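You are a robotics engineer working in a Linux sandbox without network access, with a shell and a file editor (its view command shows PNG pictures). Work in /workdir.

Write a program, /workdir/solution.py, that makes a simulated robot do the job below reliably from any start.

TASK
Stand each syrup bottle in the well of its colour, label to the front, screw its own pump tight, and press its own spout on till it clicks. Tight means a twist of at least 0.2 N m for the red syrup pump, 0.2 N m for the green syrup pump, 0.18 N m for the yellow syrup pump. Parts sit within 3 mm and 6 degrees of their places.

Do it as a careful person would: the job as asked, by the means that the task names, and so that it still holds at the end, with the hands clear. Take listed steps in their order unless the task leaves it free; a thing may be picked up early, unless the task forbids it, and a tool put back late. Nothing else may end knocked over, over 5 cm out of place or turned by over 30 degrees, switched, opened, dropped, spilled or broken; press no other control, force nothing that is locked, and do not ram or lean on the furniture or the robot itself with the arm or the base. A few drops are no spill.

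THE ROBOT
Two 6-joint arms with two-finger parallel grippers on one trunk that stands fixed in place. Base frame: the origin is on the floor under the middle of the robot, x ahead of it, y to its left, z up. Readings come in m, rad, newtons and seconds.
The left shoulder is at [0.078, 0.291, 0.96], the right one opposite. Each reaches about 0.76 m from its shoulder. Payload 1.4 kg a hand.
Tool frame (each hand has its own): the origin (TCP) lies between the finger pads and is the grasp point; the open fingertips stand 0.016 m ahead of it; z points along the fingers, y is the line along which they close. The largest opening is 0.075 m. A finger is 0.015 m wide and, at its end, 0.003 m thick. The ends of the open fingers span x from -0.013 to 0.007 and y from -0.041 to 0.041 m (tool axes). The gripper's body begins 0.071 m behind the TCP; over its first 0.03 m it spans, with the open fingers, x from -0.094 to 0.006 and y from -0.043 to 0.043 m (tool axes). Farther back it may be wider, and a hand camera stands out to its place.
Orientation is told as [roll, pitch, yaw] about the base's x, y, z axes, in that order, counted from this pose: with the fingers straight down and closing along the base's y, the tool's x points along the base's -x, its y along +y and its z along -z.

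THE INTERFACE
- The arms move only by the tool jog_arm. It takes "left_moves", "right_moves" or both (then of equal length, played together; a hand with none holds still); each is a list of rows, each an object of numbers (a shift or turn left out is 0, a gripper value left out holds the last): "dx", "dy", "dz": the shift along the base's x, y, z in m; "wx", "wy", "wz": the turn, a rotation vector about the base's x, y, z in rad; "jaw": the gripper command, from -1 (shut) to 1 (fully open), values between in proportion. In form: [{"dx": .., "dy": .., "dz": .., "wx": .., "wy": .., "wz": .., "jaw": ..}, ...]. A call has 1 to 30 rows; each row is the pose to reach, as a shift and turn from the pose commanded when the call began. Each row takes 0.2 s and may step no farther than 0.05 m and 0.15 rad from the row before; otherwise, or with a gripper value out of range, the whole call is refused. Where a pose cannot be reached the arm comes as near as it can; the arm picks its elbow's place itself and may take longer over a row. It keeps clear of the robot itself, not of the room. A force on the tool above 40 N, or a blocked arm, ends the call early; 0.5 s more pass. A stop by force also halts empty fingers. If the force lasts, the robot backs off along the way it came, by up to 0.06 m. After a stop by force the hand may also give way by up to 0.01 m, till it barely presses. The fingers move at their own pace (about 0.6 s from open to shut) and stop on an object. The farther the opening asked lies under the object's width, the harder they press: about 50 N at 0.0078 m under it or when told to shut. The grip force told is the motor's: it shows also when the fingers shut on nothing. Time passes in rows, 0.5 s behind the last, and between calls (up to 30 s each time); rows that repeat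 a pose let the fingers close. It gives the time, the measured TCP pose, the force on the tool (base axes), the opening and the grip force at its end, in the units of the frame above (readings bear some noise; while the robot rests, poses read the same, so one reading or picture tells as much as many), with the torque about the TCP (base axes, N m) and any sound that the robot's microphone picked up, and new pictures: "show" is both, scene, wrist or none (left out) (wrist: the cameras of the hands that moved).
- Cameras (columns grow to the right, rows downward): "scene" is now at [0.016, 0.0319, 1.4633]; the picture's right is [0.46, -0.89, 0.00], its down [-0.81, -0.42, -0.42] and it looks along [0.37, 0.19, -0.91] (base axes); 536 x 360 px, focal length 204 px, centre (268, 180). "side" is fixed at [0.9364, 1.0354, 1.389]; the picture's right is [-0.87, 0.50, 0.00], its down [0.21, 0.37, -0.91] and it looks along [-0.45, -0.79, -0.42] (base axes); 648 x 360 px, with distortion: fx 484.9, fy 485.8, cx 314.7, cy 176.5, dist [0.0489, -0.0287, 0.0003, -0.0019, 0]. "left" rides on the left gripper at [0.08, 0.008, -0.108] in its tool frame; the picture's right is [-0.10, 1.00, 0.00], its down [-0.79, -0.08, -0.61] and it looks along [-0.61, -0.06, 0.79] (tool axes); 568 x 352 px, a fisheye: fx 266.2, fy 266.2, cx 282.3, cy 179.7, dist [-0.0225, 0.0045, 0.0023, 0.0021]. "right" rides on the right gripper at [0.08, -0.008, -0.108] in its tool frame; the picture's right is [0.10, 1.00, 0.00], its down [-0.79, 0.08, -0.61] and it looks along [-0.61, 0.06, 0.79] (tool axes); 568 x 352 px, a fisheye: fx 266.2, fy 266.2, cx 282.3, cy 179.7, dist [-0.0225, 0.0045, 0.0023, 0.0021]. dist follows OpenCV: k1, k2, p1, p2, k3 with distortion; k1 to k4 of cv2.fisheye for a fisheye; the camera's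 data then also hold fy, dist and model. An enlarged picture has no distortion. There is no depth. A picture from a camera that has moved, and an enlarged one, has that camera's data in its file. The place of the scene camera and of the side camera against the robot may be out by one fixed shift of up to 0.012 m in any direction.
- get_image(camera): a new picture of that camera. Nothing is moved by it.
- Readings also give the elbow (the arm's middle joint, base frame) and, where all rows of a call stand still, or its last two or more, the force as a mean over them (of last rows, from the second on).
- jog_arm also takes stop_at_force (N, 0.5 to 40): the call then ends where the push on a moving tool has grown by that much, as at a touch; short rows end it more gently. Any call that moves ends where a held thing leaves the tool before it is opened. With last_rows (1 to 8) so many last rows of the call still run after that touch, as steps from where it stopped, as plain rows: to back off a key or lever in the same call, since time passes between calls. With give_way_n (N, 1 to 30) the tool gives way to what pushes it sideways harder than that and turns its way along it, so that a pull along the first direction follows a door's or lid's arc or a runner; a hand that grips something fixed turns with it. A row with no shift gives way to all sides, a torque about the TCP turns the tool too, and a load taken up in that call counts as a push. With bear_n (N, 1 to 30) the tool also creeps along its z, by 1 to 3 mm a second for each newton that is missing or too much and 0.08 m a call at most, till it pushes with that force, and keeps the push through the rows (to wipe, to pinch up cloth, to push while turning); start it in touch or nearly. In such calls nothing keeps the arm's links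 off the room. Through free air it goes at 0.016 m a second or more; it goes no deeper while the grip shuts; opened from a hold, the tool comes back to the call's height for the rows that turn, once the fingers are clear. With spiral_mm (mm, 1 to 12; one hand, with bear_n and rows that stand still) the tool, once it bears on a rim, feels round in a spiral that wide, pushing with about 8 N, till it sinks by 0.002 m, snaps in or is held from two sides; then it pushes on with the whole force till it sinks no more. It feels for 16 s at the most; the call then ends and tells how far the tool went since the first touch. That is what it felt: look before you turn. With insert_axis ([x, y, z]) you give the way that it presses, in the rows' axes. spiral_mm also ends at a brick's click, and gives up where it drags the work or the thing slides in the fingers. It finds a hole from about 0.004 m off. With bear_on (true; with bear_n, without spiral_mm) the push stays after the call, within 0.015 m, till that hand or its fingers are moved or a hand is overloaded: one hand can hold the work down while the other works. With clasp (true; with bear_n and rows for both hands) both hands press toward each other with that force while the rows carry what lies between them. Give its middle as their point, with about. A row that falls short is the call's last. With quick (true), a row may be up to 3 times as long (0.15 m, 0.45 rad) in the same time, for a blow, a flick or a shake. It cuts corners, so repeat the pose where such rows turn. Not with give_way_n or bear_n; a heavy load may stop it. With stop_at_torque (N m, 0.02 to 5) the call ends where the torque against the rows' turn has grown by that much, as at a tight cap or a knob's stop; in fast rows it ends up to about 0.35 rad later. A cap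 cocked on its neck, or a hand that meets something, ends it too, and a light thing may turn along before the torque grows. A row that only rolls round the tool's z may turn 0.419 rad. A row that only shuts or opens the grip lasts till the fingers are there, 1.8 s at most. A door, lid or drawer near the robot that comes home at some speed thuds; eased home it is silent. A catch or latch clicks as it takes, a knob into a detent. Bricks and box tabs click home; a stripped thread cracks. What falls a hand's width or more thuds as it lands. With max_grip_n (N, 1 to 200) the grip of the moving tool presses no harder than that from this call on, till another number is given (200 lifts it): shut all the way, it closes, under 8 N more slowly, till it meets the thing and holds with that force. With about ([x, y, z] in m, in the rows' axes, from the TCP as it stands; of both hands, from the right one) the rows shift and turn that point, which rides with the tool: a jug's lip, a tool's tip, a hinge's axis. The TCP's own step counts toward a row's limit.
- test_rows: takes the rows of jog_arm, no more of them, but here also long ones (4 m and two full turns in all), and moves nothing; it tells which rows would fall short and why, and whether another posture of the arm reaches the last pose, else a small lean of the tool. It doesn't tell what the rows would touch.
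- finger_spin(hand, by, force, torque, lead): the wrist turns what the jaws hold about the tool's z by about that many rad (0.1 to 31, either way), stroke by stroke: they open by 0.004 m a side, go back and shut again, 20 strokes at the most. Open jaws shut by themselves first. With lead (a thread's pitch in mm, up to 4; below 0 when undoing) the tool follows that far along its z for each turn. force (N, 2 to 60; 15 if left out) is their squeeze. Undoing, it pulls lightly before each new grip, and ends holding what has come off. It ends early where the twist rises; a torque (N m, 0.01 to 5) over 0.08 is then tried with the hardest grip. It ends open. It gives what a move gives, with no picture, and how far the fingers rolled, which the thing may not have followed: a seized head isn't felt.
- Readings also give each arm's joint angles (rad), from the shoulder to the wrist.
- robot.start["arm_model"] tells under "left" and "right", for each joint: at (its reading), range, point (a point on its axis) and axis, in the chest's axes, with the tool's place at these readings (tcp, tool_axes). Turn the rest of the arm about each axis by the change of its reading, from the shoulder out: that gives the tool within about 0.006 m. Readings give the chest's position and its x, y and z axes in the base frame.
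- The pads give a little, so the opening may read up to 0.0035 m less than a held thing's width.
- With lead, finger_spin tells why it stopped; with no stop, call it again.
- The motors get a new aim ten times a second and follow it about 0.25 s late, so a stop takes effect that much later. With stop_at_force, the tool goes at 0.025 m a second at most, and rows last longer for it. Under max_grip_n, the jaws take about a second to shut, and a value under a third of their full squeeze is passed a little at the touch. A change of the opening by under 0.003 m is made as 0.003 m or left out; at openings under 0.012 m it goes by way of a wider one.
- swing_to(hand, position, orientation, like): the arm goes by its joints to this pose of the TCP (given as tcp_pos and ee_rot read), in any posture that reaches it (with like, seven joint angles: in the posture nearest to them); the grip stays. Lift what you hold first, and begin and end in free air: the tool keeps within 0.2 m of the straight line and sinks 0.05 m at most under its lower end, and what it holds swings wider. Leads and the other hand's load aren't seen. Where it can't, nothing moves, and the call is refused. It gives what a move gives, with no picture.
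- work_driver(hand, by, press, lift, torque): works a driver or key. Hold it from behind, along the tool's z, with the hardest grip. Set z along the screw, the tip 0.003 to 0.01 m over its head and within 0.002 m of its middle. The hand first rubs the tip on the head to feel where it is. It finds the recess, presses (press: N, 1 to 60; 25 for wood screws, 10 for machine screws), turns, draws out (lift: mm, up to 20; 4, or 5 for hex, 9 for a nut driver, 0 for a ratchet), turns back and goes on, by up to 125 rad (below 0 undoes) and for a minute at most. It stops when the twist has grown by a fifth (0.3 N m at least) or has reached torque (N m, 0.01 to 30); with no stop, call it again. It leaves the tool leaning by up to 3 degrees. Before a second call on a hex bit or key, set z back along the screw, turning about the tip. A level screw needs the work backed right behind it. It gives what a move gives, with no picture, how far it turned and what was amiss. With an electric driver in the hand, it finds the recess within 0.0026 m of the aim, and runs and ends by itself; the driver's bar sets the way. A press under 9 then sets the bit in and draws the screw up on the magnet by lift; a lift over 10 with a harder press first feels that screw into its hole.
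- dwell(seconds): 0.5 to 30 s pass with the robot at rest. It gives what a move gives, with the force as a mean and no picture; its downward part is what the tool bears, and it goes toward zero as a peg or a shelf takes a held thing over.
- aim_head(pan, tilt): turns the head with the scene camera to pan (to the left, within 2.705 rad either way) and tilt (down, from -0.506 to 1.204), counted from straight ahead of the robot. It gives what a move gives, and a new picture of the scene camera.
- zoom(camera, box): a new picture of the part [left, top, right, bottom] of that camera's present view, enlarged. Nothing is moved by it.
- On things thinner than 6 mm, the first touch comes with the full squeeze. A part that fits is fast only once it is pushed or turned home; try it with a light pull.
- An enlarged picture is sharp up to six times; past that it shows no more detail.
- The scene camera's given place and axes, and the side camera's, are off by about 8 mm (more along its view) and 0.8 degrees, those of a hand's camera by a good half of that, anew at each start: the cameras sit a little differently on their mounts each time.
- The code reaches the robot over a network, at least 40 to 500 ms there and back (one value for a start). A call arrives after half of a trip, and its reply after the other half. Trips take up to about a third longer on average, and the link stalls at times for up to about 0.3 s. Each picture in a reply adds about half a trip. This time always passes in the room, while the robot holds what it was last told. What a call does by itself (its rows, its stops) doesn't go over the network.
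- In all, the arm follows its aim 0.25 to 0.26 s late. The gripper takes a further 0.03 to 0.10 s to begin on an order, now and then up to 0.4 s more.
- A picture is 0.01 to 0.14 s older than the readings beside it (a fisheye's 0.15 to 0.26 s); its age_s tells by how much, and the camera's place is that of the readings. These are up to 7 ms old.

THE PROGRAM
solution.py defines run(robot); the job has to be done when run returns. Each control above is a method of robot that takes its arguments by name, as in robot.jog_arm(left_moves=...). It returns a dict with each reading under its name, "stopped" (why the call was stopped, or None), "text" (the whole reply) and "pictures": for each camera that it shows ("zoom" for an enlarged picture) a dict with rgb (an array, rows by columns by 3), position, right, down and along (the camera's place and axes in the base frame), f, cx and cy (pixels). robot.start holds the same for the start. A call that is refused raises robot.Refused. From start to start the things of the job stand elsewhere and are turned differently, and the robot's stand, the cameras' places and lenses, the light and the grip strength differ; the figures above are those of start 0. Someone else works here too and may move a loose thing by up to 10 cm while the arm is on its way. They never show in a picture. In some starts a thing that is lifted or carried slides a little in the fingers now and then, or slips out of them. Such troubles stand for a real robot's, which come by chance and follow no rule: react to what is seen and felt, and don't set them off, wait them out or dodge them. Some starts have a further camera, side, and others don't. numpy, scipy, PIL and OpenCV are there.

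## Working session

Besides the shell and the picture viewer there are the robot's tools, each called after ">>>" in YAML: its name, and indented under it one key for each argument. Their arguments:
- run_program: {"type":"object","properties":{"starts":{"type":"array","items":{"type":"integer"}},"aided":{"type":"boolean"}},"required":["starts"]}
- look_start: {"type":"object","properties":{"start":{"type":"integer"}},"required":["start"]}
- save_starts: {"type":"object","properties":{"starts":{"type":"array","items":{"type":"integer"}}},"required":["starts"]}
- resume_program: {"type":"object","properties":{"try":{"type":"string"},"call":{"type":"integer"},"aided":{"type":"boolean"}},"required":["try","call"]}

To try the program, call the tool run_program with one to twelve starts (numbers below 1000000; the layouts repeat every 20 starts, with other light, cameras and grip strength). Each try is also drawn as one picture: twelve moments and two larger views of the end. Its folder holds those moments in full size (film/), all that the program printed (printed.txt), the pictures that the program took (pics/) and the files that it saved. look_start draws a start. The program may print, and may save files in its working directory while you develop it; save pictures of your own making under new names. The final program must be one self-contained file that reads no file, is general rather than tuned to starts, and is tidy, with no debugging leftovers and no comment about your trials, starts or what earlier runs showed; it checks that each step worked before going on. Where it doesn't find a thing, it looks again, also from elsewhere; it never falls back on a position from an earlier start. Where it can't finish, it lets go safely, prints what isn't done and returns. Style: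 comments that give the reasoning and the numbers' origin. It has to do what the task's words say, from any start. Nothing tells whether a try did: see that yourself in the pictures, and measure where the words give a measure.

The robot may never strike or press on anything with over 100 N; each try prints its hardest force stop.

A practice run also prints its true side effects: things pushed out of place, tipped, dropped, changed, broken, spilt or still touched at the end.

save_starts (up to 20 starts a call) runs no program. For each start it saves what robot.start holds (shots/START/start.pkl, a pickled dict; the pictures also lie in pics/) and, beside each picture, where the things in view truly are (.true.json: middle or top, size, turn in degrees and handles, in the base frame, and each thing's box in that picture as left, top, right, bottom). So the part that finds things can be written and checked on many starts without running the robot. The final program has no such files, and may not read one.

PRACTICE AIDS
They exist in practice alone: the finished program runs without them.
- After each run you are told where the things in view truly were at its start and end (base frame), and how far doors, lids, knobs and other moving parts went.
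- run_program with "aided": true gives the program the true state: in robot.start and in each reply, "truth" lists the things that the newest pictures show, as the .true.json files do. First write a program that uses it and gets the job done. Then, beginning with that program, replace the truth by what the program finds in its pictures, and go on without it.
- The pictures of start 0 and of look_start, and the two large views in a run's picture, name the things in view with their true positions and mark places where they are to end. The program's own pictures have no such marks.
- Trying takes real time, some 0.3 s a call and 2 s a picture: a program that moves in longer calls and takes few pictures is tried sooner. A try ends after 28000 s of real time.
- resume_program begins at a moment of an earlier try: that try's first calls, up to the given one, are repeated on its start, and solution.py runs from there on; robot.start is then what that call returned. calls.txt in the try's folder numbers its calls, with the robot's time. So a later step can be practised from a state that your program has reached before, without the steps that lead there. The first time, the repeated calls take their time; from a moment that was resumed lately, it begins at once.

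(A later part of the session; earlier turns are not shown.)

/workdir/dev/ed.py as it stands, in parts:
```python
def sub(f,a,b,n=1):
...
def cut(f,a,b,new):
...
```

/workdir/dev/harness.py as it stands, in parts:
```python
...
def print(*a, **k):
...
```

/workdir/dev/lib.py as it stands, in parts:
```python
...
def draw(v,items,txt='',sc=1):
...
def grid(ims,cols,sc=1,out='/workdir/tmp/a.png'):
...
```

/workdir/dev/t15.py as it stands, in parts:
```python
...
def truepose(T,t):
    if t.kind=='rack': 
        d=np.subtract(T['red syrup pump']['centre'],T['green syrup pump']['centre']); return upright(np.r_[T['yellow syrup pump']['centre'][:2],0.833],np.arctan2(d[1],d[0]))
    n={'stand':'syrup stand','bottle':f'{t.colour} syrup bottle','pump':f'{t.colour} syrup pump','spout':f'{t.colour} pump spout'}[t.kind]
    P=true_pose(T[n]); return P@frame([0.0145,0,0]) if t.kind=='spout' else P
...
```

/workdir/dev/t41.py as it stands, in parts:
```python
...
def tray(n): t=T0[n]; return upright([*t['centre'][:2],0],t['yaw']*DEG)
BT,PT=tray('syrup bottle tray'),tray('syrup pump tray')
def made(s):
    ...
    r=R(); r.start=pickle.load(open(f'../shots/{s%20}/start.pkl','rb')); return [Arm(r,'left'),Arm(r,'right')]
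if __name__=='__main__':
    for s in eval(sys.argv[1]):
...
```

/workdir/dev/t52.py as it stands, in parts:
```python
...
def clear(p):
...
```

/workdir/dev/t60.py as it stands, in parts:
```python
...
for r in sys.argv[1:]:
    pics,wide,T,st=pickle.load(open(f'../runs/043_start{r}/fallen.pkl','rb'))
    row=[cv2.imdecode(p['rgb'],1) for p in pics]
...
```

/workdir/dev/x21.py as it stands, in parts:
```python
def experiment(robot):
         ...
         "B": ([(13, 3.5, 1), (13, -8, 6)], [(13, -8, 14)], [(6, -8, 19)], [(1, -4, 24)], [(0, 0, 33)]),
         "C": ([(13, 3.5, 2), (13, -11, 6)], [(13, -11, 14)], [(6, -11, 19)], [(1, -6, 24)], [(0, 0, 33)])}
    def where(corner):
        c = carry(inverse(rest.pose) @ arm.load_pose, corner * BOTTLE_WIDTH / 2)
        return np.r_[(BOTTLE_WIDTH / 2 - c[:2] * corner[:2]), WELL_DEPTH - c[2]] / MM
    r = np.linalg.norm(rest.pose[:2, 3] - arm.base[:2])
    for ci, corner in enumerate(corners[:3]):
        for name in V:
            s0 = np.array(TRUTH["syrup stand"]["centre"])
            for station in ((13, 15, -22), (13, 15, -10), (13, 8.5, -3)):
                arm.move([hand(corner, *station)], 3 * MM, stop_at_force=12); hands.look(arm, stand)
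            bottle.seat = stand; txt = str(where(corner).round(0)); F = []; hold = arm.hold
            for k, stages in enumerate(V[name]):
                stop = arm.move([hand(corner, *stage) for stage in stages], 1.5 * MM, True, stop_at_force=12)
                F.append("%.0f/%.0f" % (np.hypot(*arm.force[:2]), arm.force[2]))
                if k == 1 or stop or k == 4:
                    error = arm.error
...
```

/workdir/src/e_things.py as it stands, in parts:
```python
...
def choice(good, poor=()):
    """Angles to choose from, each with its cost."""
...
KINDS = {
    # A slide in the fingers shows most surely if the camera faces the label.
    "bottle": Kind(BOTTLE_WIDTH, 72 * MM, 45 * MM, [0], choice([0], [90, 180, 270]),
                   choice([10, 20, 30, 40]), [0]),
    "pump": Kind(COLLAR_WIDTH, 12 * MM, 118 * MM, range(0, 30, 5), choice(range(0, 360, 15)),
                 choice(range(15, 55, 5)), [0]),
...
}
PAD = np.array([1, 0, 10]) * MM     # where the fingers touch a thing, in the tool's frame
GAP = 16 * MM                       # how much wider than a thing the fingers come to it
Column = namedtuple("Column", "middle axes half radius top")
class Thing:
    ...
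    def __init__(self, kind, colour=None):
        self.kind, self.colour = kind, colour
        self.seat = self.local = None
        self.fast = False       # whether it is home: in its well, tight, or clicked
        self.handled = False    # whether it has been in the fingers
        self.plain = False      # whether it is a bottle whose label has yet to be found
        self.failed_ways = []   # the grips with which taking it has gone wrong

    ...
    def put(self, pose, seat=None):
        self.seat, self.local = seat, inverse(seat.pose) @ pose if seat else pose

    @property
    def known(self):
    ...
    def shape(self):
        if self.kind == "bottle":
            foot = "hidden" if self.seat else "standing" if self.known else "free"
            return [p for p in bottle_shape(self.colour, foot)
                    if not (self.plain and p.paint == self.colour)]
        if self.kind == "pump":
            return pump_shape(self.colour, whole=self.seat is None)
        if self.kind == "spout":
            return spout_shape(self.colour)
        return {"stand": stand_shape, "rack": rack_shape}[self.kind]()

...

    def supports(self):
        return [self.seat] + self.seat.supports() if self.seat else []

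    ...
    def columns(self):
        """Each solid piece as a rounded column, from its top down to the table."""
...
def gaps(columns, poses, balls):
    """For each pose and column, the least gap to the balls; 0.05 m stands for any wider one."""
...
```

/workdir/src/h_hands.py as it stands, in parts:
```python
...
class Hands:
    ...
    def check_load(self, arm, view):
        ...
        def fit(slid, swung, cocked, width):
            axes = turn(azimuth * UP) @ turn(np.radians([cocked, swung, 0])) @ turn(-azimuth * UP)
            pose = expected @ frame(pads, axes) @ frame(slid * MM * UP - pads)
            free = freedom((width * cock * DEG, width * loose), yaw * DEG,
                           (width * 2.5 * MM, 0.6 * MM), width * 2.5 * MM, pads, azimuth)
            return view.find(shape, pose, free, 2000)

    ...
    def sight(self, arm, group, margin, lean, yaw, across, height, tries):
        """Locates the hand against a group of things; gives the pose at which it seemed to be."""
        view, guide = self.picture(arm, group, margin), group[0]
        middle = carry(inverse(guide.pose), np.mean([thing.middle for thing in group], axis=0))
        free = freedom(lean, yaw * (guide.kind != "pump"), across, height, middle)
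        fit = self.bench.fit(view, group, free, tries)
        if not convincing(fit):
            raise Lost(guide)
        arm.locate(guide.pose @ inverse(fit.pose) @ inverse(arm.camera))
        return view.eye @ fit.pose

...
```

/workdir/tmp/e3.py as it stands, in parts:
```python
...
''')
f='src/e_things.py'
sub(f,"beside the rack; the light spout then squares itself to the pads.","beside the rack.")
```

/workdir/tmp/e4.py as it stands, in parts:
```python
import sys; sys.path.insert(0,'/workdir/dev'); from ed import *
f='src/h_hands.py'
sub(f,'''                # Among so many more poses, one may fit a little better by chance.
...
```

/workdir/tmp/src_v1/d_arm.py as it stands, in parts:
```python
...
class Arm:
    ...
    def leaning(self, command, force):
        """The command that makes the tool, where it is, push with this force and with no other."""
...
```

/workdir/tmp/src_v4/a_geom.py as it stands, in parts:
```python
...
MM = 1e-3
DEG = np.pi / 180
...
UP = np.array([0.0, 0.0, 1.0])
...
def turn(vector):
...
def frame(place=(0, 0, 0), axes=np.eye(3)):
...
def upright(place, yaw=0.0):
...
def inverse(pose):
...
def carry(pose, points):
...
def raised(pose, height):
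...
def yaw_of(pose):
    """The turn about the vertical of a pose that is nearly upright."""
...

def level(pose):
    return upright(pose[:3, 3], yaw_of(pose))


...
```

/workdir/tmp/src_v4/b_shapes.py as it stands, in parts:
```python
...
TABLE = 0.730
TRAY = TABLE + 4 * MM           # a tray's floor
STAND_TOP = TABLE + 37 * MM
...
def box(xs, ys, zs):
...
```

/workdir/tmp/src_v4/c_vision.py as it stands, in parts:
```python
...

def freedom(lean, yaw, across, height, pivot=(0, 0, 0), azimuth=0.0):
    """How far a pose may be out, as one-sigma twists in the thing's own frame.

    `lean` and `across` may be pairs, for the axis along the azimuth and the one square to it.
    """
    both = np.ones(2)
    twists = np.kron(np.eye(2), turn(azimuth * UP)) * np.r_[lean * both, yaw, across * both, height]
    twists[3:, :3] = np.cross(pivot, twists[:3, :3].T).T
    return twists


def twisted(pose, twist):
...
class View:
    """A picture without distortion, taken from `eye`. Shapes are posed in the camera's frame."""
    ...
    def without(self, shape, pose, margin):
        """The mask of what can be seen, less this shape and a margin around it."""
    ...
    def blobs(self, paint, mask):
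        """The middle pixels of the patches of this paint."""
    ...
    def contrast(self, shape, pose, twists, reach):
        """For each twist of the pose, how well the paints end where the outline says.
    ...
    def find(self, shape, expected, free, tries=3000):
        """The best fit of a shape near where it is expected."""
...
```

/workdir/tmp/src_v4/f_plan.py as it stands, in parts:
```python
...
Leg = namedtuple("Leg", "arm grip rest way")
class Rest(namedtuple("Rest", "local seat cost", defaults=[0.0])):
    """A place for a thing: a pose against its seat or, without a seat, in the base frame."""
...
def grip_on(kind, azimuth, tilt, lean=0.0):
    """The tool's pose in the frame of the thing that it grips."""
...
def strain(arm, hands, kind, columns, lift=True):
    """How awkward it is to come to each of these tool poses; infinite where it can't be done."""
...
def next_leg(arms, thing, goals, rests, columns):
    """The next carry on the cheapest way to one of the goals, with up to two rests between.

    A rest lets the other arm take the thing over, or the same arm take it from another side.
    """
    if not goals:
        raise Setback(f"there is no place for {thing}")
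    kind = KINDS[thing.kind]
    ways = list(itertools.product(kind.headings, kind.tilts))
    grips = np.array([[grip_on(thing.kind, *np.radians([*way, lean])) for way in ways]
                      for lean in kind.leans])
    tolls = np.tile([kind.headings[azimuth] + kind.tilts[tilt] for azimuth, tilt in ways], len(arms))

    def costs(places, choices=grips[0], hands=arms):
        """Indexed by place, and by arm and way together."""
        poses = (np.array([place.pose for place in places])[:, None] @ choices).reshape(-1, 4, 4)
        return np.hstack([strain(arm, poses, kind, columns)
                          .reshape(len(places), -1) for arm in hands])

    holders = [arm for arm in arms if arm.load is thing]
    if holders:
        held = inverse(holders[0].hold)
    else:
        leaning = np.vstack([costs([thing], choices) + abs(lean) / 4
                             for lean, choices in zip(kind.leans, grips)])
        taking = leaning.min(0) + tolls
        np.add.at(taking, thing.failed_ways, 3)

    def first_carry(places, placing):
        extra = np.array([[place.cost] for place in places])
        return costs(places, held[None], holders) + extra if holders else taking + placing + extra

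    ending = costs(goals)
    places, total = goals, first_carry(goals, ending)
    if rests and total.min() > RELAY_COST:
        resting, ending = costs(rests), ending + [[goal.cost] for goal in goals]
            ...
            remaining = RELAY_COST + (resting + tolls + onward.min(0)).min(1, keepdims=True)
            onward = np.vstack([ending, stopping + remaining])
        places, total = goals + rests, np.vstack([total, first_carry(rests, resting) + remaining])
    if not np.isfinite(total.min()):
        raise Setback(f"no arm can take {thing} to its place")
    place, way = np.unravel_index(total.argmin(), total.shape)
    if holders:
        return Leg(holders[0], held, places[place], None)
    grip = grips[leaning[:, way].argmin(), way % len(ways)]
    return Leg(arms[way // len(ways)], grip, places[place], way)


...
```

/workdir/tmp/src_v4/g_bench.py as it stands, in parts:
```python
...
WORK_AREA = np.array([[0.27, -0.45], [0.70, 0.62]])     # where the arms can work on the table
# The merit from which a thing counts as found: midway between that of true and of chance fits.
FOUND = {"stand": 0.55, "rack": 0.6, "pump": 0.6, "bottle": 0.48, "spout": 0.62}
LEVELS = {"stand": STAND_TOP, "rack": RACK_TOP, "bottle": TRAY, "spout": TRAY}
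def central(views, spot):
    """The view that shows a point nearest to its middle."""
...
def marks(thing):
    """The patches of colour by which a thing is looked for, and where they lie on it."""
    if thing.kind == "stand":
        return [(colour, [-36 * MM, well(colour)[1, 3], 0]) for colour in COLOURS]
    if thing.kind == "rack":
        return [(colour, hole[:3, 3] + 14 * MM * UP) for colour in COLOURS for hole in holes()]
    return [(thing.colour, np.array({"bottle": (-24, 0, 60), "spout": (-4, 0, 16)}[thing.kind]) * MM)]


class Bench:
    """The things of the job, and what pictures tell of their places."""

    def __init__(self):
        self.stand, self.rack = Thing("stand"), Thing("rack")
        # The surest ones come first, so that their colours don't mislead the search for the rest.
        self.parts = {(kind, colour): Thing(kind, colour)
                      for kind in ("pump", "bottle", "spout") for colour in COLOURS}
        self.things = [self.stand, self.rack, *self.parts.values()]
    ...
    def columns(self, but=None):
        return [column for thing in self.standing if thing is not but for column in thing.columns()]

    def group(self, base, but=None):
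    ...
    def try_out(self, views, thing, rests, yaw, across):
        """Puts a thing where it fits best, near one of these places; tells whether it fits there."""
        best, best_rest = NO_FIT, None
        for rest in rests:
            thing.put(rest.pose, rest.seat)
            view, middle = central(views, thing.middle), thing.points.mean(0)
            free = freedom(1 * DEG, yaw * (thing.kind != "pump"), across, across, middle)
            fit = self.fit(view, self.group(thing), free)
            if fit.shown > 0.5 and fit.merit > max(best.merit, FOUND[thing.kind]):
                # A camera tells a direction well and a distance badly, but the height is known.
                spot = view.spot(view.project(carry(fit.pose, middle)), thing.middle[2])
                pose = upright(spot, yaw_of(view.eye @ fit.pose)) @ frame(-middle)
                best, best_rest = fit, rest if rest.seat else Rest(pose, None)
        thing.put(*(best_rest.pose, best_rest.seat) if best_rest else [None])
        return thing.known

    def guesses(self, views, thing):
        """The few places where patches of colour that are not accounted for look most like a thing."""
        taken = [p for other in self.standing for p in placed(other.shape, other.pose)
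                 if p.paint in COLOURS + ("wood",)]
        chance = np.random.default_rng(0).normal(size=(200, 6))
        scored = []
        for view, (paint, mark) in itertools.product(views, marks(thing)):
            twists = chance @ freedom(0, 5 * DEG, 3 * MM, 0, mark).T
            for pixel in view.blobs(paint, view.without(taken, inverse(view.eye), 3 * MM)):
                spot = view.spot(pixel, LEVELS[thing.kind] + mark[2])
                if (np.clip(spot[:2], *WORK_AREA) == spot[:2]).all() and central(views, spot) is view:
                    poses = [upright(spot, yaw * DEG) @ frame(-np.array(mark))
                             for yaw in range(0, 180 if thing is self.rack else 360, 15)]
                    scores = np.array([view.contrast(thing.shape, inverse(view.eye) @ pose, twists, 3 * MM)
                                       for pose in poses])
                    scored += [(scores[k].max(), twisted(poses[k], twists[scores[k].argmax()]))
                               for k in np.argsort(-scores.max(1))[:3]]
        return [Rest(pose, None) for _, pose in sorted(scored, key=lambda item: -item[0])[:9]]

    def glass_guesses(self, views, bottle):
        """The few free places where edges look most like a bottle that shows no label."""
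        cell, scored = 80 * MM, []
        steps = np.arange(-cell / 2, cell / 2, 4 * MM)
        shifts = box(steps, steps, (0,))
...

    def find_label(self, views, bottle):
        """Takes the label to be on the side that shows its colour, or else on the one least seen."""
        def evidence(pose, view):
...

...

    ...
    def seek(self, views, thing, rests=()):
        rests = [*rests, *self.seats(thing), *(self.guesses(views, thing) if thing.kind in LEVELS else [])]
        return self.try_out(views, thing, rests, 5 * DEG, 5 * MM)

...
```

View /workdir/tmp/a.png

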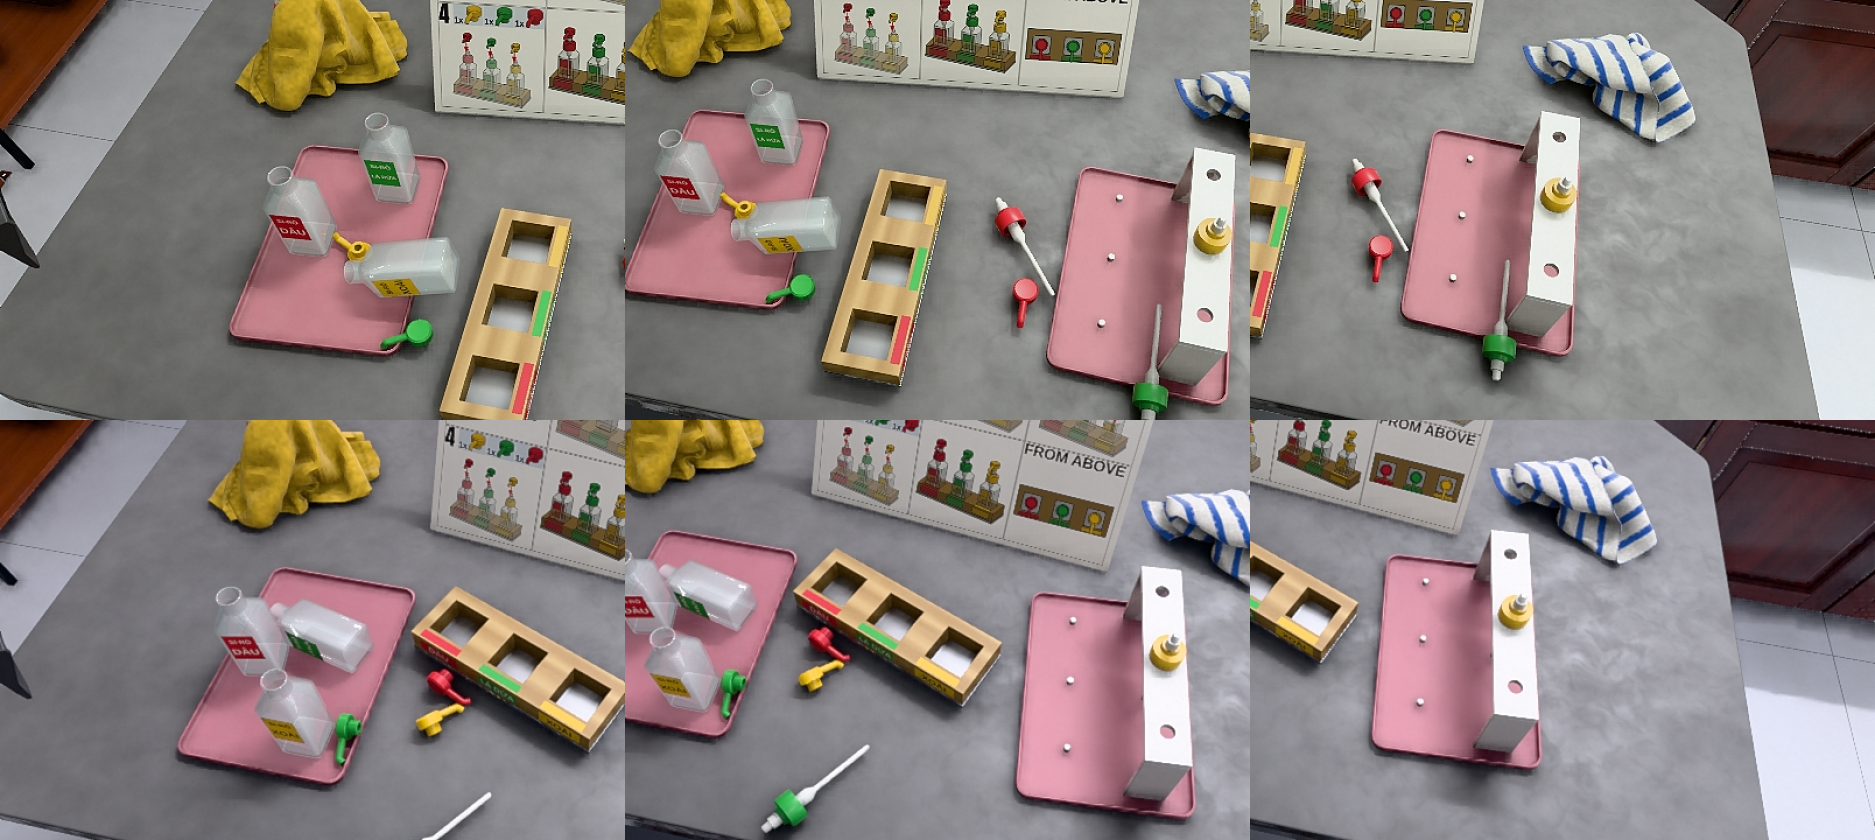

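```bash
cd /workdir; cp -r src tmp/src_v5; cat dev/ed.py; cat > /tmp/e1.py <<'E'
import sys; sys.path.insert(0,'/workdir/dev'); from ed import *
# geometry
sub('src/a_geom.py','''def level(pose):
    return upright(pose[:3, 3], yaw_of(pose))
''','''def level(pose, like=np.eye(4)):
    """The pose without its lean: upright, or in the posture of another."""
    return upright(pose[:3, 3], yaw_of(pose @ inverse(like))) @ frame(axes=like[:3, :3])
''')
sub('src/c_vision.py','''def freedom(lean, yaw, across, height, pivot=(0, 0, 0), azimuth=0.0):
    """How far a pose may be out, as one-sigma twists in the thing's own frame.

    `lean` and `across` may be pairs, for the axis along the azimuth and the one square to it.
    """
    both = np.ones(2)
    twists = np.kron(np.eye(2), turn(azimuth * UP)) * np.r_[lean * both, yaw, across * both, height]
''','''def freedom(lean, yaw, across, height, pivot, axes=np.eye(3)):
    """How far a pose may be out, as one-sigma twists in the thing's own frame.

    The amounts go by `axes`; `lean` and `across` may be pairs, for the first two of them.
    """
    both = np.ones(2)
    twists = np.kron(np.eye(2), axes) * np.r_[lean * both, yaw, across * both, height]
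''')
# things
sub('src/e_things.py','''PAD = np.array''','''# A part that has fallen over is taken from above, which is from its side.
STEEP_TILTS = choice([50, 60, 70, 90, 110, -70, -90, -110])
PAD = np.array''')
sub('src/e_things.py','''        self.plain = False ''','''        self.lying = False      # whether it lay on its side when it was last at rest
        self.plain = False ''')
sub('src/e_things.py','''        self.seat, self.local = seat, inverse(seat.pose) @ pose if seat else pose
''','''        self.seat, self.local = seat, inverse(seat.pose) @ pose if seat else pose
        self.lying = pose is not None and pose[2, 2] < 0.5
''')
sub('src/e_things.py','''"standing" if self.known else "free"''','''"standing" if self.known and not self.lying else "free"''')
sub('src/e_things.py','''    def supports(self):''','''    def freedom(self, lean, yaw, across, height, pivot):
        """How far its pose may be out. An upright pump is round, and so has no turn to find."""
        yaw *= self.kind != "pump" or self.lying
        return freedom(lean, yaw, across, height, pivot, self.pose[:3, :3].T)

    def lying_postures(self):
        """How it can lie on a top at the origin: a pump on its collar, a bottle on any side."""
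        spins = {"pump": [0], "bottle": [0, 90, 180, 270]}.get(self.kind, [])
        return [frame(KINDS[self.kind].width / 2 * UP, turn([0, 90 * DEG, 0]))
                @ upright(-KINDS[self.kind].pads * UP, spin * DEG) for spin in spins]

    def supports(self):''')
# planner
cut('src/f_plan.py','''    ways = list(itertools.product(kind.headings, kind.tilts))''','''    holders = [arm''','''    tilts = {**kind.tilts, **STEEP_TILTS} if thing.lying else kind.tilts
    angles = list(itertools.product(kind.headings, tilts))
    grips = np.array([[grip_on(thing.kind, *np.radians([*pair, lean])) for pair in angles]
                      for lean in kind.leans])
    ways = list(itertools.product(arms, angles))
    tolls = np.array([kind.headings[azimuth] + tilts[tilt] for _, (azimuth, tilt) in ways])

    def costs(places, choices=grips[0], hands=arms):
        """Indexed by place and by way."""
        poses = (np.array([place.pose for place in places])[:, None] @ choices).reshape(-1, 4, 4)
        # With a steep grip the camera would not see a seat.
        steep = thing.lying & (-choices[:, 2, 2] < np.cos((max(kind.tilts) + 8) * DEG))
        barred = np.where(np.outer([bool(place.seat) for place in places], steep), np.inf, 0)
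        return np.hstack([strain(arm, poses, kind, columns).reshape(barred.shape) + barred
                          for arm in hands])

''')
sub('src/f_plan.py','''        taking = leaning.min(0) + tolls
        np.add.at(taking, thing.failed_ways, 3)
''','''        taking = leaning.min(0) + tolls + [3 * thing.failed_ways.count(way) for way in ways]
''')
sub('src/f_plan.py','''    grip = grips[leaning[:, way].argmin(), way % len(ways)]
    return Leg(arms[way // len(ways)], grip, places[place], way)''','''    grip = grips[leaning[:, way].argmin(), way % len(angles)]
    return Leg(ways[way][0], grip, places[place], ways[way])''')
# bench
sub('src/g_bench.py','''    return [(thing.colour, np.array({"bottle": (-24, 0, 60), "spout": (-4, 0, 16)}[thing.kind]) * MM)]
''','''    mark = {"bottle": (-24, 0, 60), "pump": (0, 0, 11), "spout": (-4, 0, 16)}[thing.kind]
    return [(thing.colour, np.array(mark) * MM)]


def postures(thing):
    """How a thing without a seat may rest: as it is set out or, once handled, as it may fall."""
    standing = [frame(LEVELS[thing.kind] * UP)] if thing.kind in LEVELS else []
    return standing + [raised(pose, TRAY) for pose in thing.lying_postures() if thing.handled]
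''')
sub('src/g_bench.py','''        return [column for thing in self.standing if thing is not but for column in thing.columns()]''',
'''        return [Column(np.zeros(2), np.eye(2), np.ones(2), 0, TABLE)] + [
            column for thing in self.standing if thing is not but for column in thing.columns()]''')
sub('src/g_bench.py','''            free = freedom(1 * DEG, yaw * (thing.kind != "pump"), across, across, middle)
''','''            # What has fallen may lean on a tray's rim.
            free = thing.freedom((4 if thing.lying else 1) * DEG, yaw, across, across, middle)
''')
sub('src/g_bench.py','''                pose = upright(spot, yaw_of(view.eye @ fit.pose)) @ frame(-middle)
''','''                pose = level(frame(spot, (view.eye @ fit.pose)[:3, :3]), rest.pose) @ frame(-middle)
''')
cut('src/g_bench.py','''        for view, (paint, mark) in itertools.product(views, marks(thing)):''','''    def glass_guesses''','''        area = WORK_AREA + thing.handled * np.array([[-ROLL], [ROLL]])
        for view, (paint, mark), posture in itertools.product(views, marks(thing), postures(thing)):
            thing.put(posture)
            twists = chance @ thing.freedom(0, 5 * DEG, 3 * MM, 0, mark).T
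            for pixel in view.blobs(paint, view.without(taken, inverse(view.eye), 3 * MM)):
                spot = view.spot(pixel, carry(posture, mark)[2])
                if (np.clip(spot[:2], *area) == spot[:2]).all() and central(views, spot) is view:
                    poses = [upright(spot, yaw * DEG) @ frame(-carry(posture, mark)) @ posture
                             for yaw in range(0, 180 if thing is self.rack else 360, 15)]
                    scores = np.array([view.contrast(thing.shape, inverse(view.eye) @ pose, twists, 3 * MM)
                                       for pose in poses])
                    scored += [(scores[k].max(), twisted(poses[k], twists[scores[k].argmax()]))
                               for k in np.argsort(-scores.max(1))[:3]]
        thing.put(None)
        return [Rest(pose, None) for _, pose in sorted(scored, key=lambda item: -item[0])[:9]]

''')
sub('src/g_bench.py','''# The merit from which''','''ROLL = 0.08                                             # how far beyond it a part may have rolled
# The merit from which''')
sub('src/g_bench.py','''*(self.guesses(views, thing) if thing.kind in LEVELS else [])]''','''*self.guesses(views, thing)]''')
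# hands
sub('src/h_hands.py','''width * 2.5 * MM, pads, azimuth)''','''width * 2.5 * MM, pads, turn(azimuth * UP))''')
sub('src/h_hands.py','''        free = freedom(lean, yaw * (guide.kind != "pump"), across, height, middle)
''','''        free = guide.freedom(lean, yaw, across, height, middle)
''')
E
python3 /tmp/e1.py; cat > dev/t61.py <<'E'
from lib import *
import sys
def load(r):
    pics,wide,T,st=pickle.load(open(f'../runs/043_start{r}/fallen.pkl','rb'))
    return [View(dict(p,rgb=cv2.imdecode(p['rgb'],1))) for p in pics],T,st
FL=[]
_f=Bench.fit
def f(self,view,group,free,tries=3000):
    r=_f(self,view,group,free,tries); FL.append((r,group[0].lying)); return r
Bench.fit=f
def name(t): return {'stand':'syrup stand','bottle':f'{t.colour} syrup bottle','pump':f'{t.colour} syrup pump','spout':f'{t.colour} pump spout','rack':'syrup pump tray'}[t.kind]
if __name__=='__main__':
  ims=[]
  for r in sys.argv[1:]:
    V,T,st=load(r); B=Bench()
    for t in B.things:
        if str(t) in st:
            t.put(st[str(t)][0], B.rack if 'rack' in st[str(t)][1] else None)
    for t in B.things:
        if not t.known and t.kind!='spout':
            t.handled=True; FL.clear(); t0=time.time(); ok=B.seek(V,t); tr=T[name(t)]
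            ms=sorted([(round(x.merit,2),l) for x,l in FL if x.pose is not None],reverse=True)
            c=carry(t.pose,[0,0,-0.0255 if t.kind=='pump' else 0.06]) if ok else None
            print(r,t,'true',tr['centre'],tr['tilt'],'| found',None if c is None else np.round((c-tr['centre'])*1e3),'lying',t.lying,ms[:5],'%.0fs'%(time.time()-t0),flush=True)
    ims+=[draw(v,[(t.shape,inverse(v.eye)@t.pose) for t in B.standing]) for v in V[1:]]
  grid(ims,4,0.8)
E
cd dev; python3 t61.py 10 11 12 13 20 22 23 26 27 29
```

```text
def sub(f,a,b,n=1):
    f='/workdir/'+f; s=open(f).read(); assert s.count(a)>=1,(f,a); assert n==0 or s.count(a)==n,(f,a,s.count(a)); open(f,'w').write(s.replace(a,b))
def cut(f,a,b,new):
    f='/workdir/'+f; s=open(f).read(); i=s.index(a); j=s.index(b,i) if b else len(s); open(f,'w').write(s[:i]+new+s[j:])
10 the red pump true [0.513, 0.467, 0.746] 82 | found [-8. 31.  5.] lying True [(np.float64(0.75), np.True_), (np.float64(0.75), np.True_), (np.float64(0.64), np.True_), (np.float64(0.54), np.True_), (np.float64(0.54), np.True_)] 3s
10 the green pump true [0.514, -0.234, 0.071] 88 | found None lying False [(np.float64(0.48), np.True_), (np.float64(0.46), np.True_), (np.float64(0.45), np.True_), (np.float64(0.44), np.True_), (np.float64(0.44), np.True_)] 3s
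10 the red bottle true [0.476, 0.206, 0.827] 0 | found None lying False [(np.float64(0.46), np.True_), (np.float64(0.46), np.False_), (np.float64(0.44), np.True_), (np.float64(0.28), np.True_), (np.float64(0.27), np.True_)] 8s
11 the red pump true [0.453, 0.003, 0.746] 88 | found [9. 3. 5.] lying True [(np.float64(0.74), np.True_), (np.float64(0.73), np.True_), (np.float64(0.57), np.True_), (np.float64(0.53), np.True_), (np.float64(0.49), np.True_)] 3s
11 the green pump true [0.335, -0.15, 0.749] 93 | found [6. 0. 2.] lying True [(np.float64(0.89), np.True_), (np.float64(0.89), np.True_), (np.float64(0.64), np.True_), (np.float64(0.48), np.True_), (np.float64(0.47), np.True_)] 2s
11 the yellow bottle true [0.413, 0.278, 0.763] 101 | found [10. 10. -5.] lying True [(np.float64(0.66), np.True_), (np.float64(0.65), np.True_), (np.float64(0.64), np.True_), (np.float64(0.48), np.True_), (np.float64(0.48), np.True_)] 5s
12 the red pump true [-0.333, 0.387, 0.016] 88 | found None lying False [(np.float64(0.51), np.True_), (np.float64(0.51), np.True_), (np.float64(0.49), np.True_), (np.float64(0.48), np.True_), (np.float64(0.44), np.True_)] 3s
12 the green pump true [0.266, 0.2, 0.746] 88 | found [3. 1. 5.] lying True [(np.float64(0.9), np.True_), (np.float64(0.9), np.True_), (np.float64(0.89), np.True_), (np.float64(0.53), np.True_), (np.float64(0.51), np.True_)] 2s
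12 the green bottle true [0.473, 0.409, 0.758] 90 | found [ 9.  7. -0.] lying True [(np.float64(0.73), np.True_), (np.float64(0.7), np.True_), (np.float64(0.67), np.True_), (np.float64(0.41), np.True_), (np.float64(0.39), np.True_)] 5s
13 the green pump true [0.491, -0.027, 0.746] 88 | found [-2. -1.  5.] lying True [(np.float64(0.83), np.True_), (np.float64(0.83), np.True_), (np.float64(0.66), np.True_), (np.float64(0.47), np.True_), (np.float64(0.45), np.True_)] 2s
13 the yellow pump true [0.317, 0.354, 0.016] 88 | found None lying False [(np.float64(0.56), np.True_), (np.float64(0.56), np.True_), (np.float64(0.55), np.True_), (np.float64(0.53), np.True_), (np.float64(0.49), np.True_)] 2s
13 the yellow bottle true [0.399, 0.192, 0.754] 90 | found None lying False [(np.float64(0.43), np.True_), (np.float64(0.36), np.True_), (np.float64(0.34), np.True_), (np.float64(0.32), np.True_), (np.float64(0.31), np.True_)] 4s
20 the green pump true [0.326, 0.435, 0.749] 88 | found [ 1. 26.  2.] lying True [(np.float64(0.86), np.True_), (np.float64(0.86), np.True_), (np.float64(0.57), np.True_), (np.float64(0.57), np.True_), (np.float64(0.56), np.True_)] 2s
20 the yellow pump true [0.014, 0.198, 0.062] 88 | found [726. -41. 689.] lying True [(np.float64(0.63), np.True_), (np.float64(0.59), np.True_), (np.float64(0.54), np.True_), (np.float64(0.53), np.True_), (np.float64(0.51), np.True_)] 2s
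20 the yellow bottle true [0.47, 0.329, 0.794] 0 | found [ 5. 21.  0.] lying False [(np.float64(0.68), np.False_), (np.float64(0.68), np.False_), (np.float64(0.68), np.False_), (np.float64(0.65), np.True_), (np.float64(0.63), np.True_)] 5s
22 the red pump true [0.472, -0.134, 0.75] 88 | found [-8.  5.  1.] lying True [(np.float64(0.76), np.True_), (np.float64(0.76), np.True_), (np.float64(0.69), np.True_), (np.float64(0.56), np.True_), (np.float64(0.55), np.True_)] 2s
22 the green pump true [0.378, -0.023, 0.746] 88 | found [-9.  5.  5.] lying True [(np.float64(0.91), np.True_), (np.float64(0.91), np.True_), (np.float64(0.9), np.True_), (np.float64(0.54), np.True_), (np.float64(0.53), np.True_)] 2s
22 the green bottle true [0.428, 0.102, 0.754] 90 | found None lying False [(np.float64(0.37), np.True_), (np.float64(0.3), np.True_), (np.float64(0.29), np.True_), (np.float64(0.27), np.True_), (np.float64(0.26), np.True_)] 3s
23 the red pump true [0.397, 0.071, 0.745] 88 | found [ 1. -6.  6.] lying True [(np.float64(0.9), np.True_), (np.float64(0.9), np.True_), (np.float64(0.55), np.True_), (np.float64(0.48), np.True_), (np.float64(0.43), np.True_)] 2s
23 the green pump true [0.256, 0.138, 0.735] 68 | found [-1. -9. 16.] lying True [(np.float64(0.88), np.True_), (np.float64(0.87), np.True_), (np.float64(0.59), np.True_), (np.float64(0.45), np.True_), (np.float64(0.42), np.True_)] 2s
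23 the red bottle true [0.344, 0.221, 0.76] 90 | found None lying False [(np.float64(0.3), np.True_), (np.float64(0.29), np.True_), (np.float64(0.28), np.True_), (np.float64(0.27), np.True_), (np.float64(0.27), np.True_)] 4s
26 the red pump true [0.416, -0.266, 0.75] 89 | found [ 5. -8.  1.] lying True [(np.float64(0.77), np.True_), (np.float64(0.77), np.True_), (np.float64(0.71), np.True_), (np.float64(0.48), np.True_), (np.float64(0.48), np.True_)] 2s
26 the yellow pump true [0.237, -0.126, 0.034] 117 | found None lying False [(np.float64(0.6), np.True_), (np.float64(0.57), np.True_), (np.float64(0.57), np.True_), (np.float64(0.57), np.True_), (np.float64(0.55), np.True_)] 2s
26 the yellow bottle true [0.463, 0.203, 0.79] 0 | found [10. -2.  4.] lying False [(np.float64(0.71), np.False_), (np.float64(0.71), np.False_), (np.float64(0.71), np.False_), (np.float64(0.51), np.True_), (np.float64(0.51), np.True_)] 4s
27 the red pump true [0.366, -0.012, 0.745] 88 | found [ 6. 10.  6.] lying True [(np.float64(0.9), np.True_), (np.float64(0.9), np.True_), (np.float64(0.57), np.True_), (np.float64(0.54), np.True_), (np.float64(0.51), np.True_)] 2s
27 the yellow pump true [0.499, 0.336, 0.749] 86 | found [11. 24.  2.] lying True [(np.float64(0.79), np.True_), (np.float64(0.77), np.True_), (np.float64(0.62), np.True_), (np.float64(0.49), np.True_), (np.float64(0.49), np.True_)] 2s
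27 the yellow bottle true [0.487, 0.305, 0.771] 78 | found [ 19.  26. -13.] lying True [(np.float64(0.52), np.True_), (np.float64(0.52), np.True_), (np.float64(0.5), np.True_), (np.float64(0.47), np.True_), (np.float64(0.46), np.True_)] 4s
29 the red pump true [0.347, 0.043, 0.77] 111 | found None lying False [(np.float64(0.58), np.True_), (np.float64(0.57), np.True_), (np.float64(0.57), np.True_), (np.float64(0.57), np.True_), (np.float64(0.54), np.True_)] 2s
29 the green pump true [0.429, 0.289, 0.75] 88 | found [-20.  -9.   1.] lying True [(np.float64(0.8), np.True_), (np.float64(0.8), np.True_), (np.float64(0.61), np.True_), (np.float64(0.59), np.True_), (np.float64(0.58), np.True_)] 2s
29 the green bottle true [0.32, 0.152, 0.754] 90 | found None lying False [(np.float64(0.37), np.True_), (np.float64(0.32), np.True_), (np.float64(0.3), np.True_), (np.float64(0.29), np.True_), (np.float64(0.28), np.True_)] 3s
```

```bash
cd /workdir/dev; cat > t60.py <<'E'
import sys,pickle,glob,cv2,numpy as np
ims=[]
for r in sys.argv[1:]:
    pics,wide,T,st=pickle.load(open(f'../runs/043_start{r}/fallen.pkl','rb'))
    ims.append(cv2.imdecode(pics[1]['rgb'],1))
cv2.imwrite('../tmp/a.png',np.vstack([np.hstack(ims[:3]),np.hstack(ims[3:])])[:,:,::-1])
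E
python3 t60.py 10 13 22 23 29 27
```

```text
(no output)
```

View /workdir/tmp/a.png

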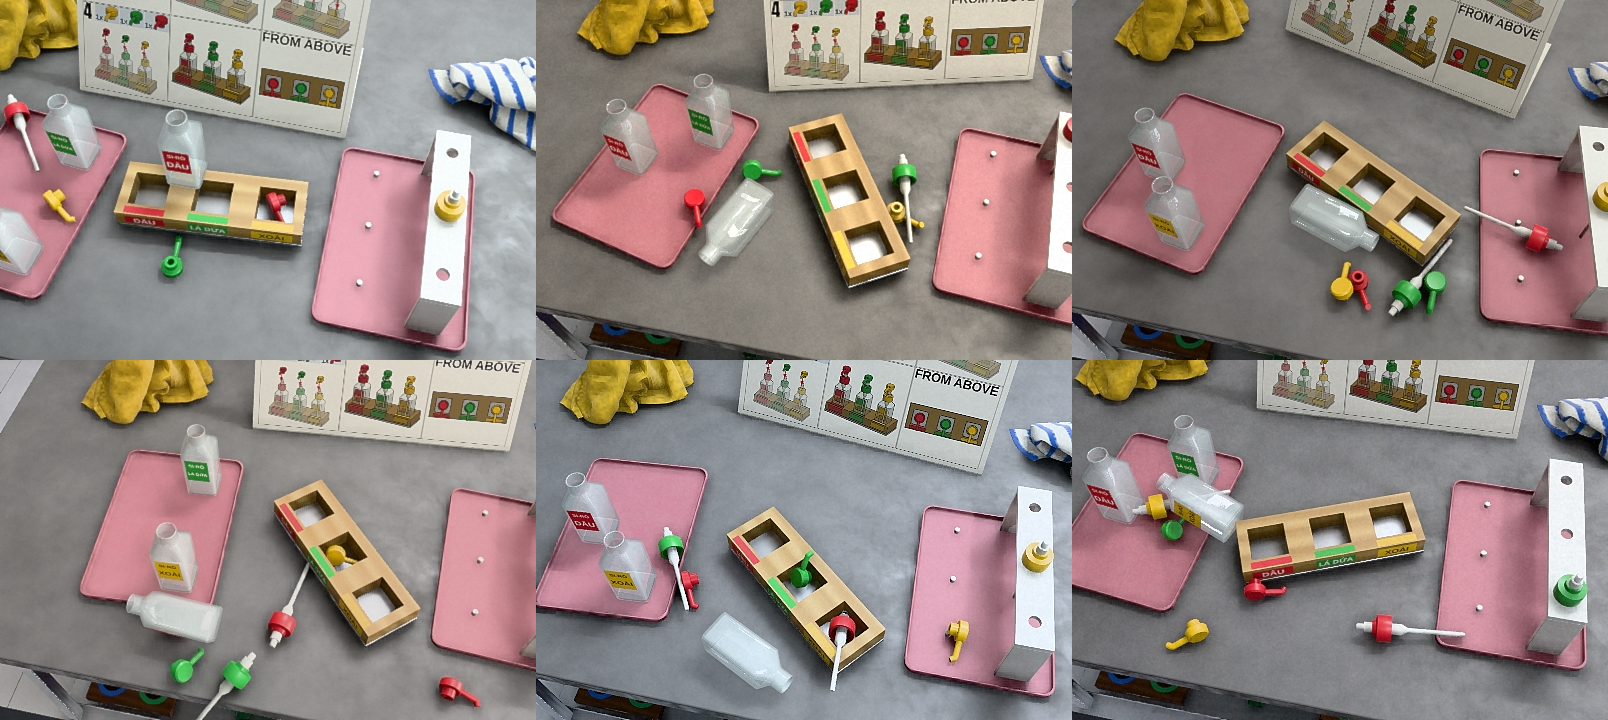

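```bash
cd /workdir; cat > /tmp/e2.py <<'E'
import sys; sys.path.insert(0,'/workdir/dev'); from ed import *
cut('src/g_bench.py','''def postures(thing):''','''class Bench''','''def postures(thing):
    """How a thing without a seat may rest: as it is set out or, once handled, as it may fall."""
    standing = [frame(LEVELS[thing.kind] * UP)] if thing.kind in LEVELS else []
    fallen = standing + [raised(pose, TRAY) for pose in thing.lying_postures()]
    return fallen + [raised(pose, STAND_TOP - TRAY) for pose in fallen] if thing.handled else standing


''')
sub('src/g_bench.py','''ROLL = 0.08                                             # how far beyond it a part may have rolled
''','''FALL_AREA = np.array([[0.19, -0.53], [0.70, 0.70]])     # where they can reach a fallen part
''')
sub('src/g_bench.py','''        area = WORK_AREA + thing.handled * np.array([[-ROLL], [ROLL]])
''','''        area = FALL_AREA if thing.handled else WORK_AREA
''')
cut('src/g_bench.py','''        thing.put(None)
        return [Rest(pose, None) for _, pose in sorted(scored''','''    def find_label''','''        return self.likeliest(thing, scored)

    def glass_guesses(self, views, bottle):
        """The few places where edges look most like a bottle that shows no label."""
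        cell, scored = 80 * MM, []
        steps = np.arange(-cell / 2, cell / 2, 4 * MM)
        shifts = box(steps, steps, (0,))
        spots = box(*(np.arange(low + cell / 2, high, cell) for low, high in WORK_AREA.T), (0,))
        # Without its label, it looks the same on whichever side it lies.
        for posture in [posture for posture in postures(bottle) if posture[1, 1] > 0.5]:
            bottle.put(posture)
            for spot, yaw in itertools.product(spots, range(0, 360 if bottle.lying else 90, 15)):
                pose = upright(spot, yaw * DEG) @ posture
                view, twists = central(views, pose[:3, 3]), np.c_[0 * shifts, shifts @ pose[:3, :3]]
                scores = view.contrast(bottle.shape, inverse(view.eye) @ pose, twists, 3 * MM)
                scored.append((scores.max(), twisted(pose, twists[scores.argmax()])))
        return self.likeliest(bottle, scored)

    def likeliest(self, thing, scored):
        """The best of these scored poses in which a thing rests on something, and not in it."""
        thing.put(None)
        points, columns, rests = thing.points, self.columns(), []
        for _, pose in sorted(scored, key=lambda item: -item[0]):
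            spots = carry(pose, points)
            foot = frame([*spots.mean(0)[:2], spots[:, 2].min()])
            over, under = gaps(columns, np.array([raised(foot, 10 * MM), raised(foot, -10 * MM)]),
                               np.zeros((1, 4))).min(1)
            if thing.kind not in KINDS or over > 0 > under:
                rests.append(Rest(pose, None))
            if len(rests) == 9:
                break
        return rests

''')
sub('src/g_bench.py','''            if fit.shown > 0.5 and fit.merit > max(best.merit, FOUND[thing.kind]):''',
'''            # Among the many ways of lying, chance fits come out higher by about 0.06.
            if fit.shown > 0.5 and fit.merit > max(best.merit, FOUND[thing.kind] + 0.06 * thing.lying):''')
sub('dev/t61.py','''ok=B.seek(V,t); tr=T[name(t)]
''','''ok=B.seek(V,t); tr=T[name(t)]
            if not ok and t.kind=='bottle':
                print([round(x.merit,2) for x,l in FL]); FL.clear(); t.plain=True; ok=B.try_out(V,t,B.glass_guesses(V,t),5*DEG,5*MM); t.plain=False
''')
sub('dev/t61.py','''(round(x.merit,2),l)''','''(float(round(x.merit,2)),int(l))''')
E
python3 /tmp/e2.py; cd dev; python3 t61.py 10 11 12 13 20 22 23 26 27 29 | sed 's/np.float64//g' | grep -E "bottle|^\[|None|yellow"
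```

```text
10 the red pump true [0.513, 0.467, 0.746] 82 | found None lying False [(0.57, 1), (0.55, 1), (0.17, 0), (0.15, 0)] 2s
10 the green pump true [0.514, -0.234, 0.071] 88 | found None lying False [(0.28, 0), (0.17, 0), (0.15, 0)] 1s
10 the red bottle true [0.476, 0.206, 0.827] 0 | found [-7. 22.  0.] lying False [(0.66, 0), (0.65, 0), (0.65, 0), (0.34, 1), (0.33, 1)] 11s
11 the red pump true [0.453, 0.003, 0.746] 88 | found None lying False [(0.32, 0), (0.2, 0), (0.15, 0)] 2s
11 the green pump true [0.335, -0.15, 0.749] 93 | found None lying False [(0.2, 0), (0.18, 0), (0.15, 0)] 1s
[(0.15)]
11 the yellow bottle true [0.413, 0.278, 0.763] 101 | found None lying False [] 27s
12 the red pump true [-0.333, 0.387, 0.016] 88 | found None lying False [(0.28, 0), (0.2, 0), (0.17, 0)] 2s
12 the green pump true [0.266, 0.2, 0.746] 88 | found None lying False [(0.2, 0), (0.17, 0)] 1s
[(0.22)]
12 the green bottle true [0.473, 0.409, 0.758] 90 | found None lying False [] 29s
13 the green pump true [0.491, -0.027, 0.746] 88 | found None lying False [(0.34, 0), (0.21, 0), (0.17, 0)] 1s
13 the yellow pump true [0.317, 0.354, 0.016] 88 | found None lying False [(0.47, 1), (0.21, 0), (0.17, 0)] 1s
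[(0.2), (0.32), (0.35), (0.22), (0.26), (0.23), (0.23)]
13 the yellow bottle true [0.399, 0.192, 0.754] 90 | found None lying False [(0.46, 1), (0.41, 1), (0.4, 1), (0.37, 1), (0.35, 1)] 28s
20 the green pump true [0.326, 0.435, 0.749] 88 | found None lying False [(0.23, 0), (0.17, 0), (0.14, 0)] 1s
20 the yellow pump true [0.014, 0.198, 0.062] 88 | found None lying False [(0.17, 0), (0.14, 0)] 1s
[(0.26)]
20 the yellow bottle true [0.47, 0.329, 0.794] 0 | found None lying False [(0.44, 1), (0.42, 1), (0.4, 1), (0.36, 1), (0.35, 1)] 29s
22 the red pump true [0.472, -0.134, 0.75] 88 | found None lying False [(0.27, 0), (0.22, 0), (0.18, 0)] 2s
22 the green pump true [0.378, -0.023, 0.746] 88 | found None lying False [(0.22, 0), (0.18, 0)] 1s
[(0.25)]
22 the green bottle true [0.428, 0.102, 0.754] 90 | found None lying False [(0.46, 1), (0.38, 1), (0.34, 1), (0.33, 1), (0.32, 1)] 29s
23 the red pump true [0.397, 0.071, 0.745] 88 | found None lying False [(0.21, 0), (0.17, 0)] 1s
23 the green pump true [0.256, 0.138, 0.735] 68 | found None lying False [(0.21, 0), (0.2, 0), (0.17, 0)] 1s
[(0.24)]
23 the red bottle true [0.344, 0.221, 0.76] 90 | found None lying False [(0.36, 1), (0.34, 1), (0.33, 1), (0.33, 1), (0.32, 1)] 30s
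26 the red pump true [0.416, -0.266, 0.75] 89 | found None lying False [(0.29, 0), (0.23, 0), (0.21, 0)] 1s
26 the yellow pump true [0.237, -0.126, 0.034] 117 | found None lying False [(0.23, 0), (0.21, 0)] 1s
[(0.14), (0.36)]
26 the yellow bottle true [0.463, 0.203, 0.79] 0 | found None lying False [(0.5, 1), (0.38, 1), (0.37, 1), (0.34, 1), (0.33, 1)] 28s
27 the red pump true [0.366, -0.012, 0.745] 88 | found None lying False [(0.31, 0), (0.21, 0), (0.18, 0)] 2s
27 the yellow pump true [0.499, 0.336, 0.749] 86 | found None lying False [(0.21, 0), (0.18, 0)] 1s
[(0.29)]
27 the yellow bottle true [0.487, 0.305, 0.771] 78 | found None lying False [(0.37, 1), (0.35, 1), (0.34, 1), (0.31, 1), (0.31, 1)] 30s
29 the red pump true [0.347, 0.043, 0.77] 111 | found None lying False [(0.26, 0), (0.23, 0), (0.17, 0)] 1s
29 the green pump true [0.429, 0.289, 0.75] 88 | found None lying False [(0.23, 0), (0.17, 0)] 0s
[(0.26)]
29 the green bottle true [0.32, 0.152, 0.754] 90 | found None lying False [(0.41, 1), (0.36, 1), (0.34, 1), (0.33, 1), (0.3, 1)] 29s
```

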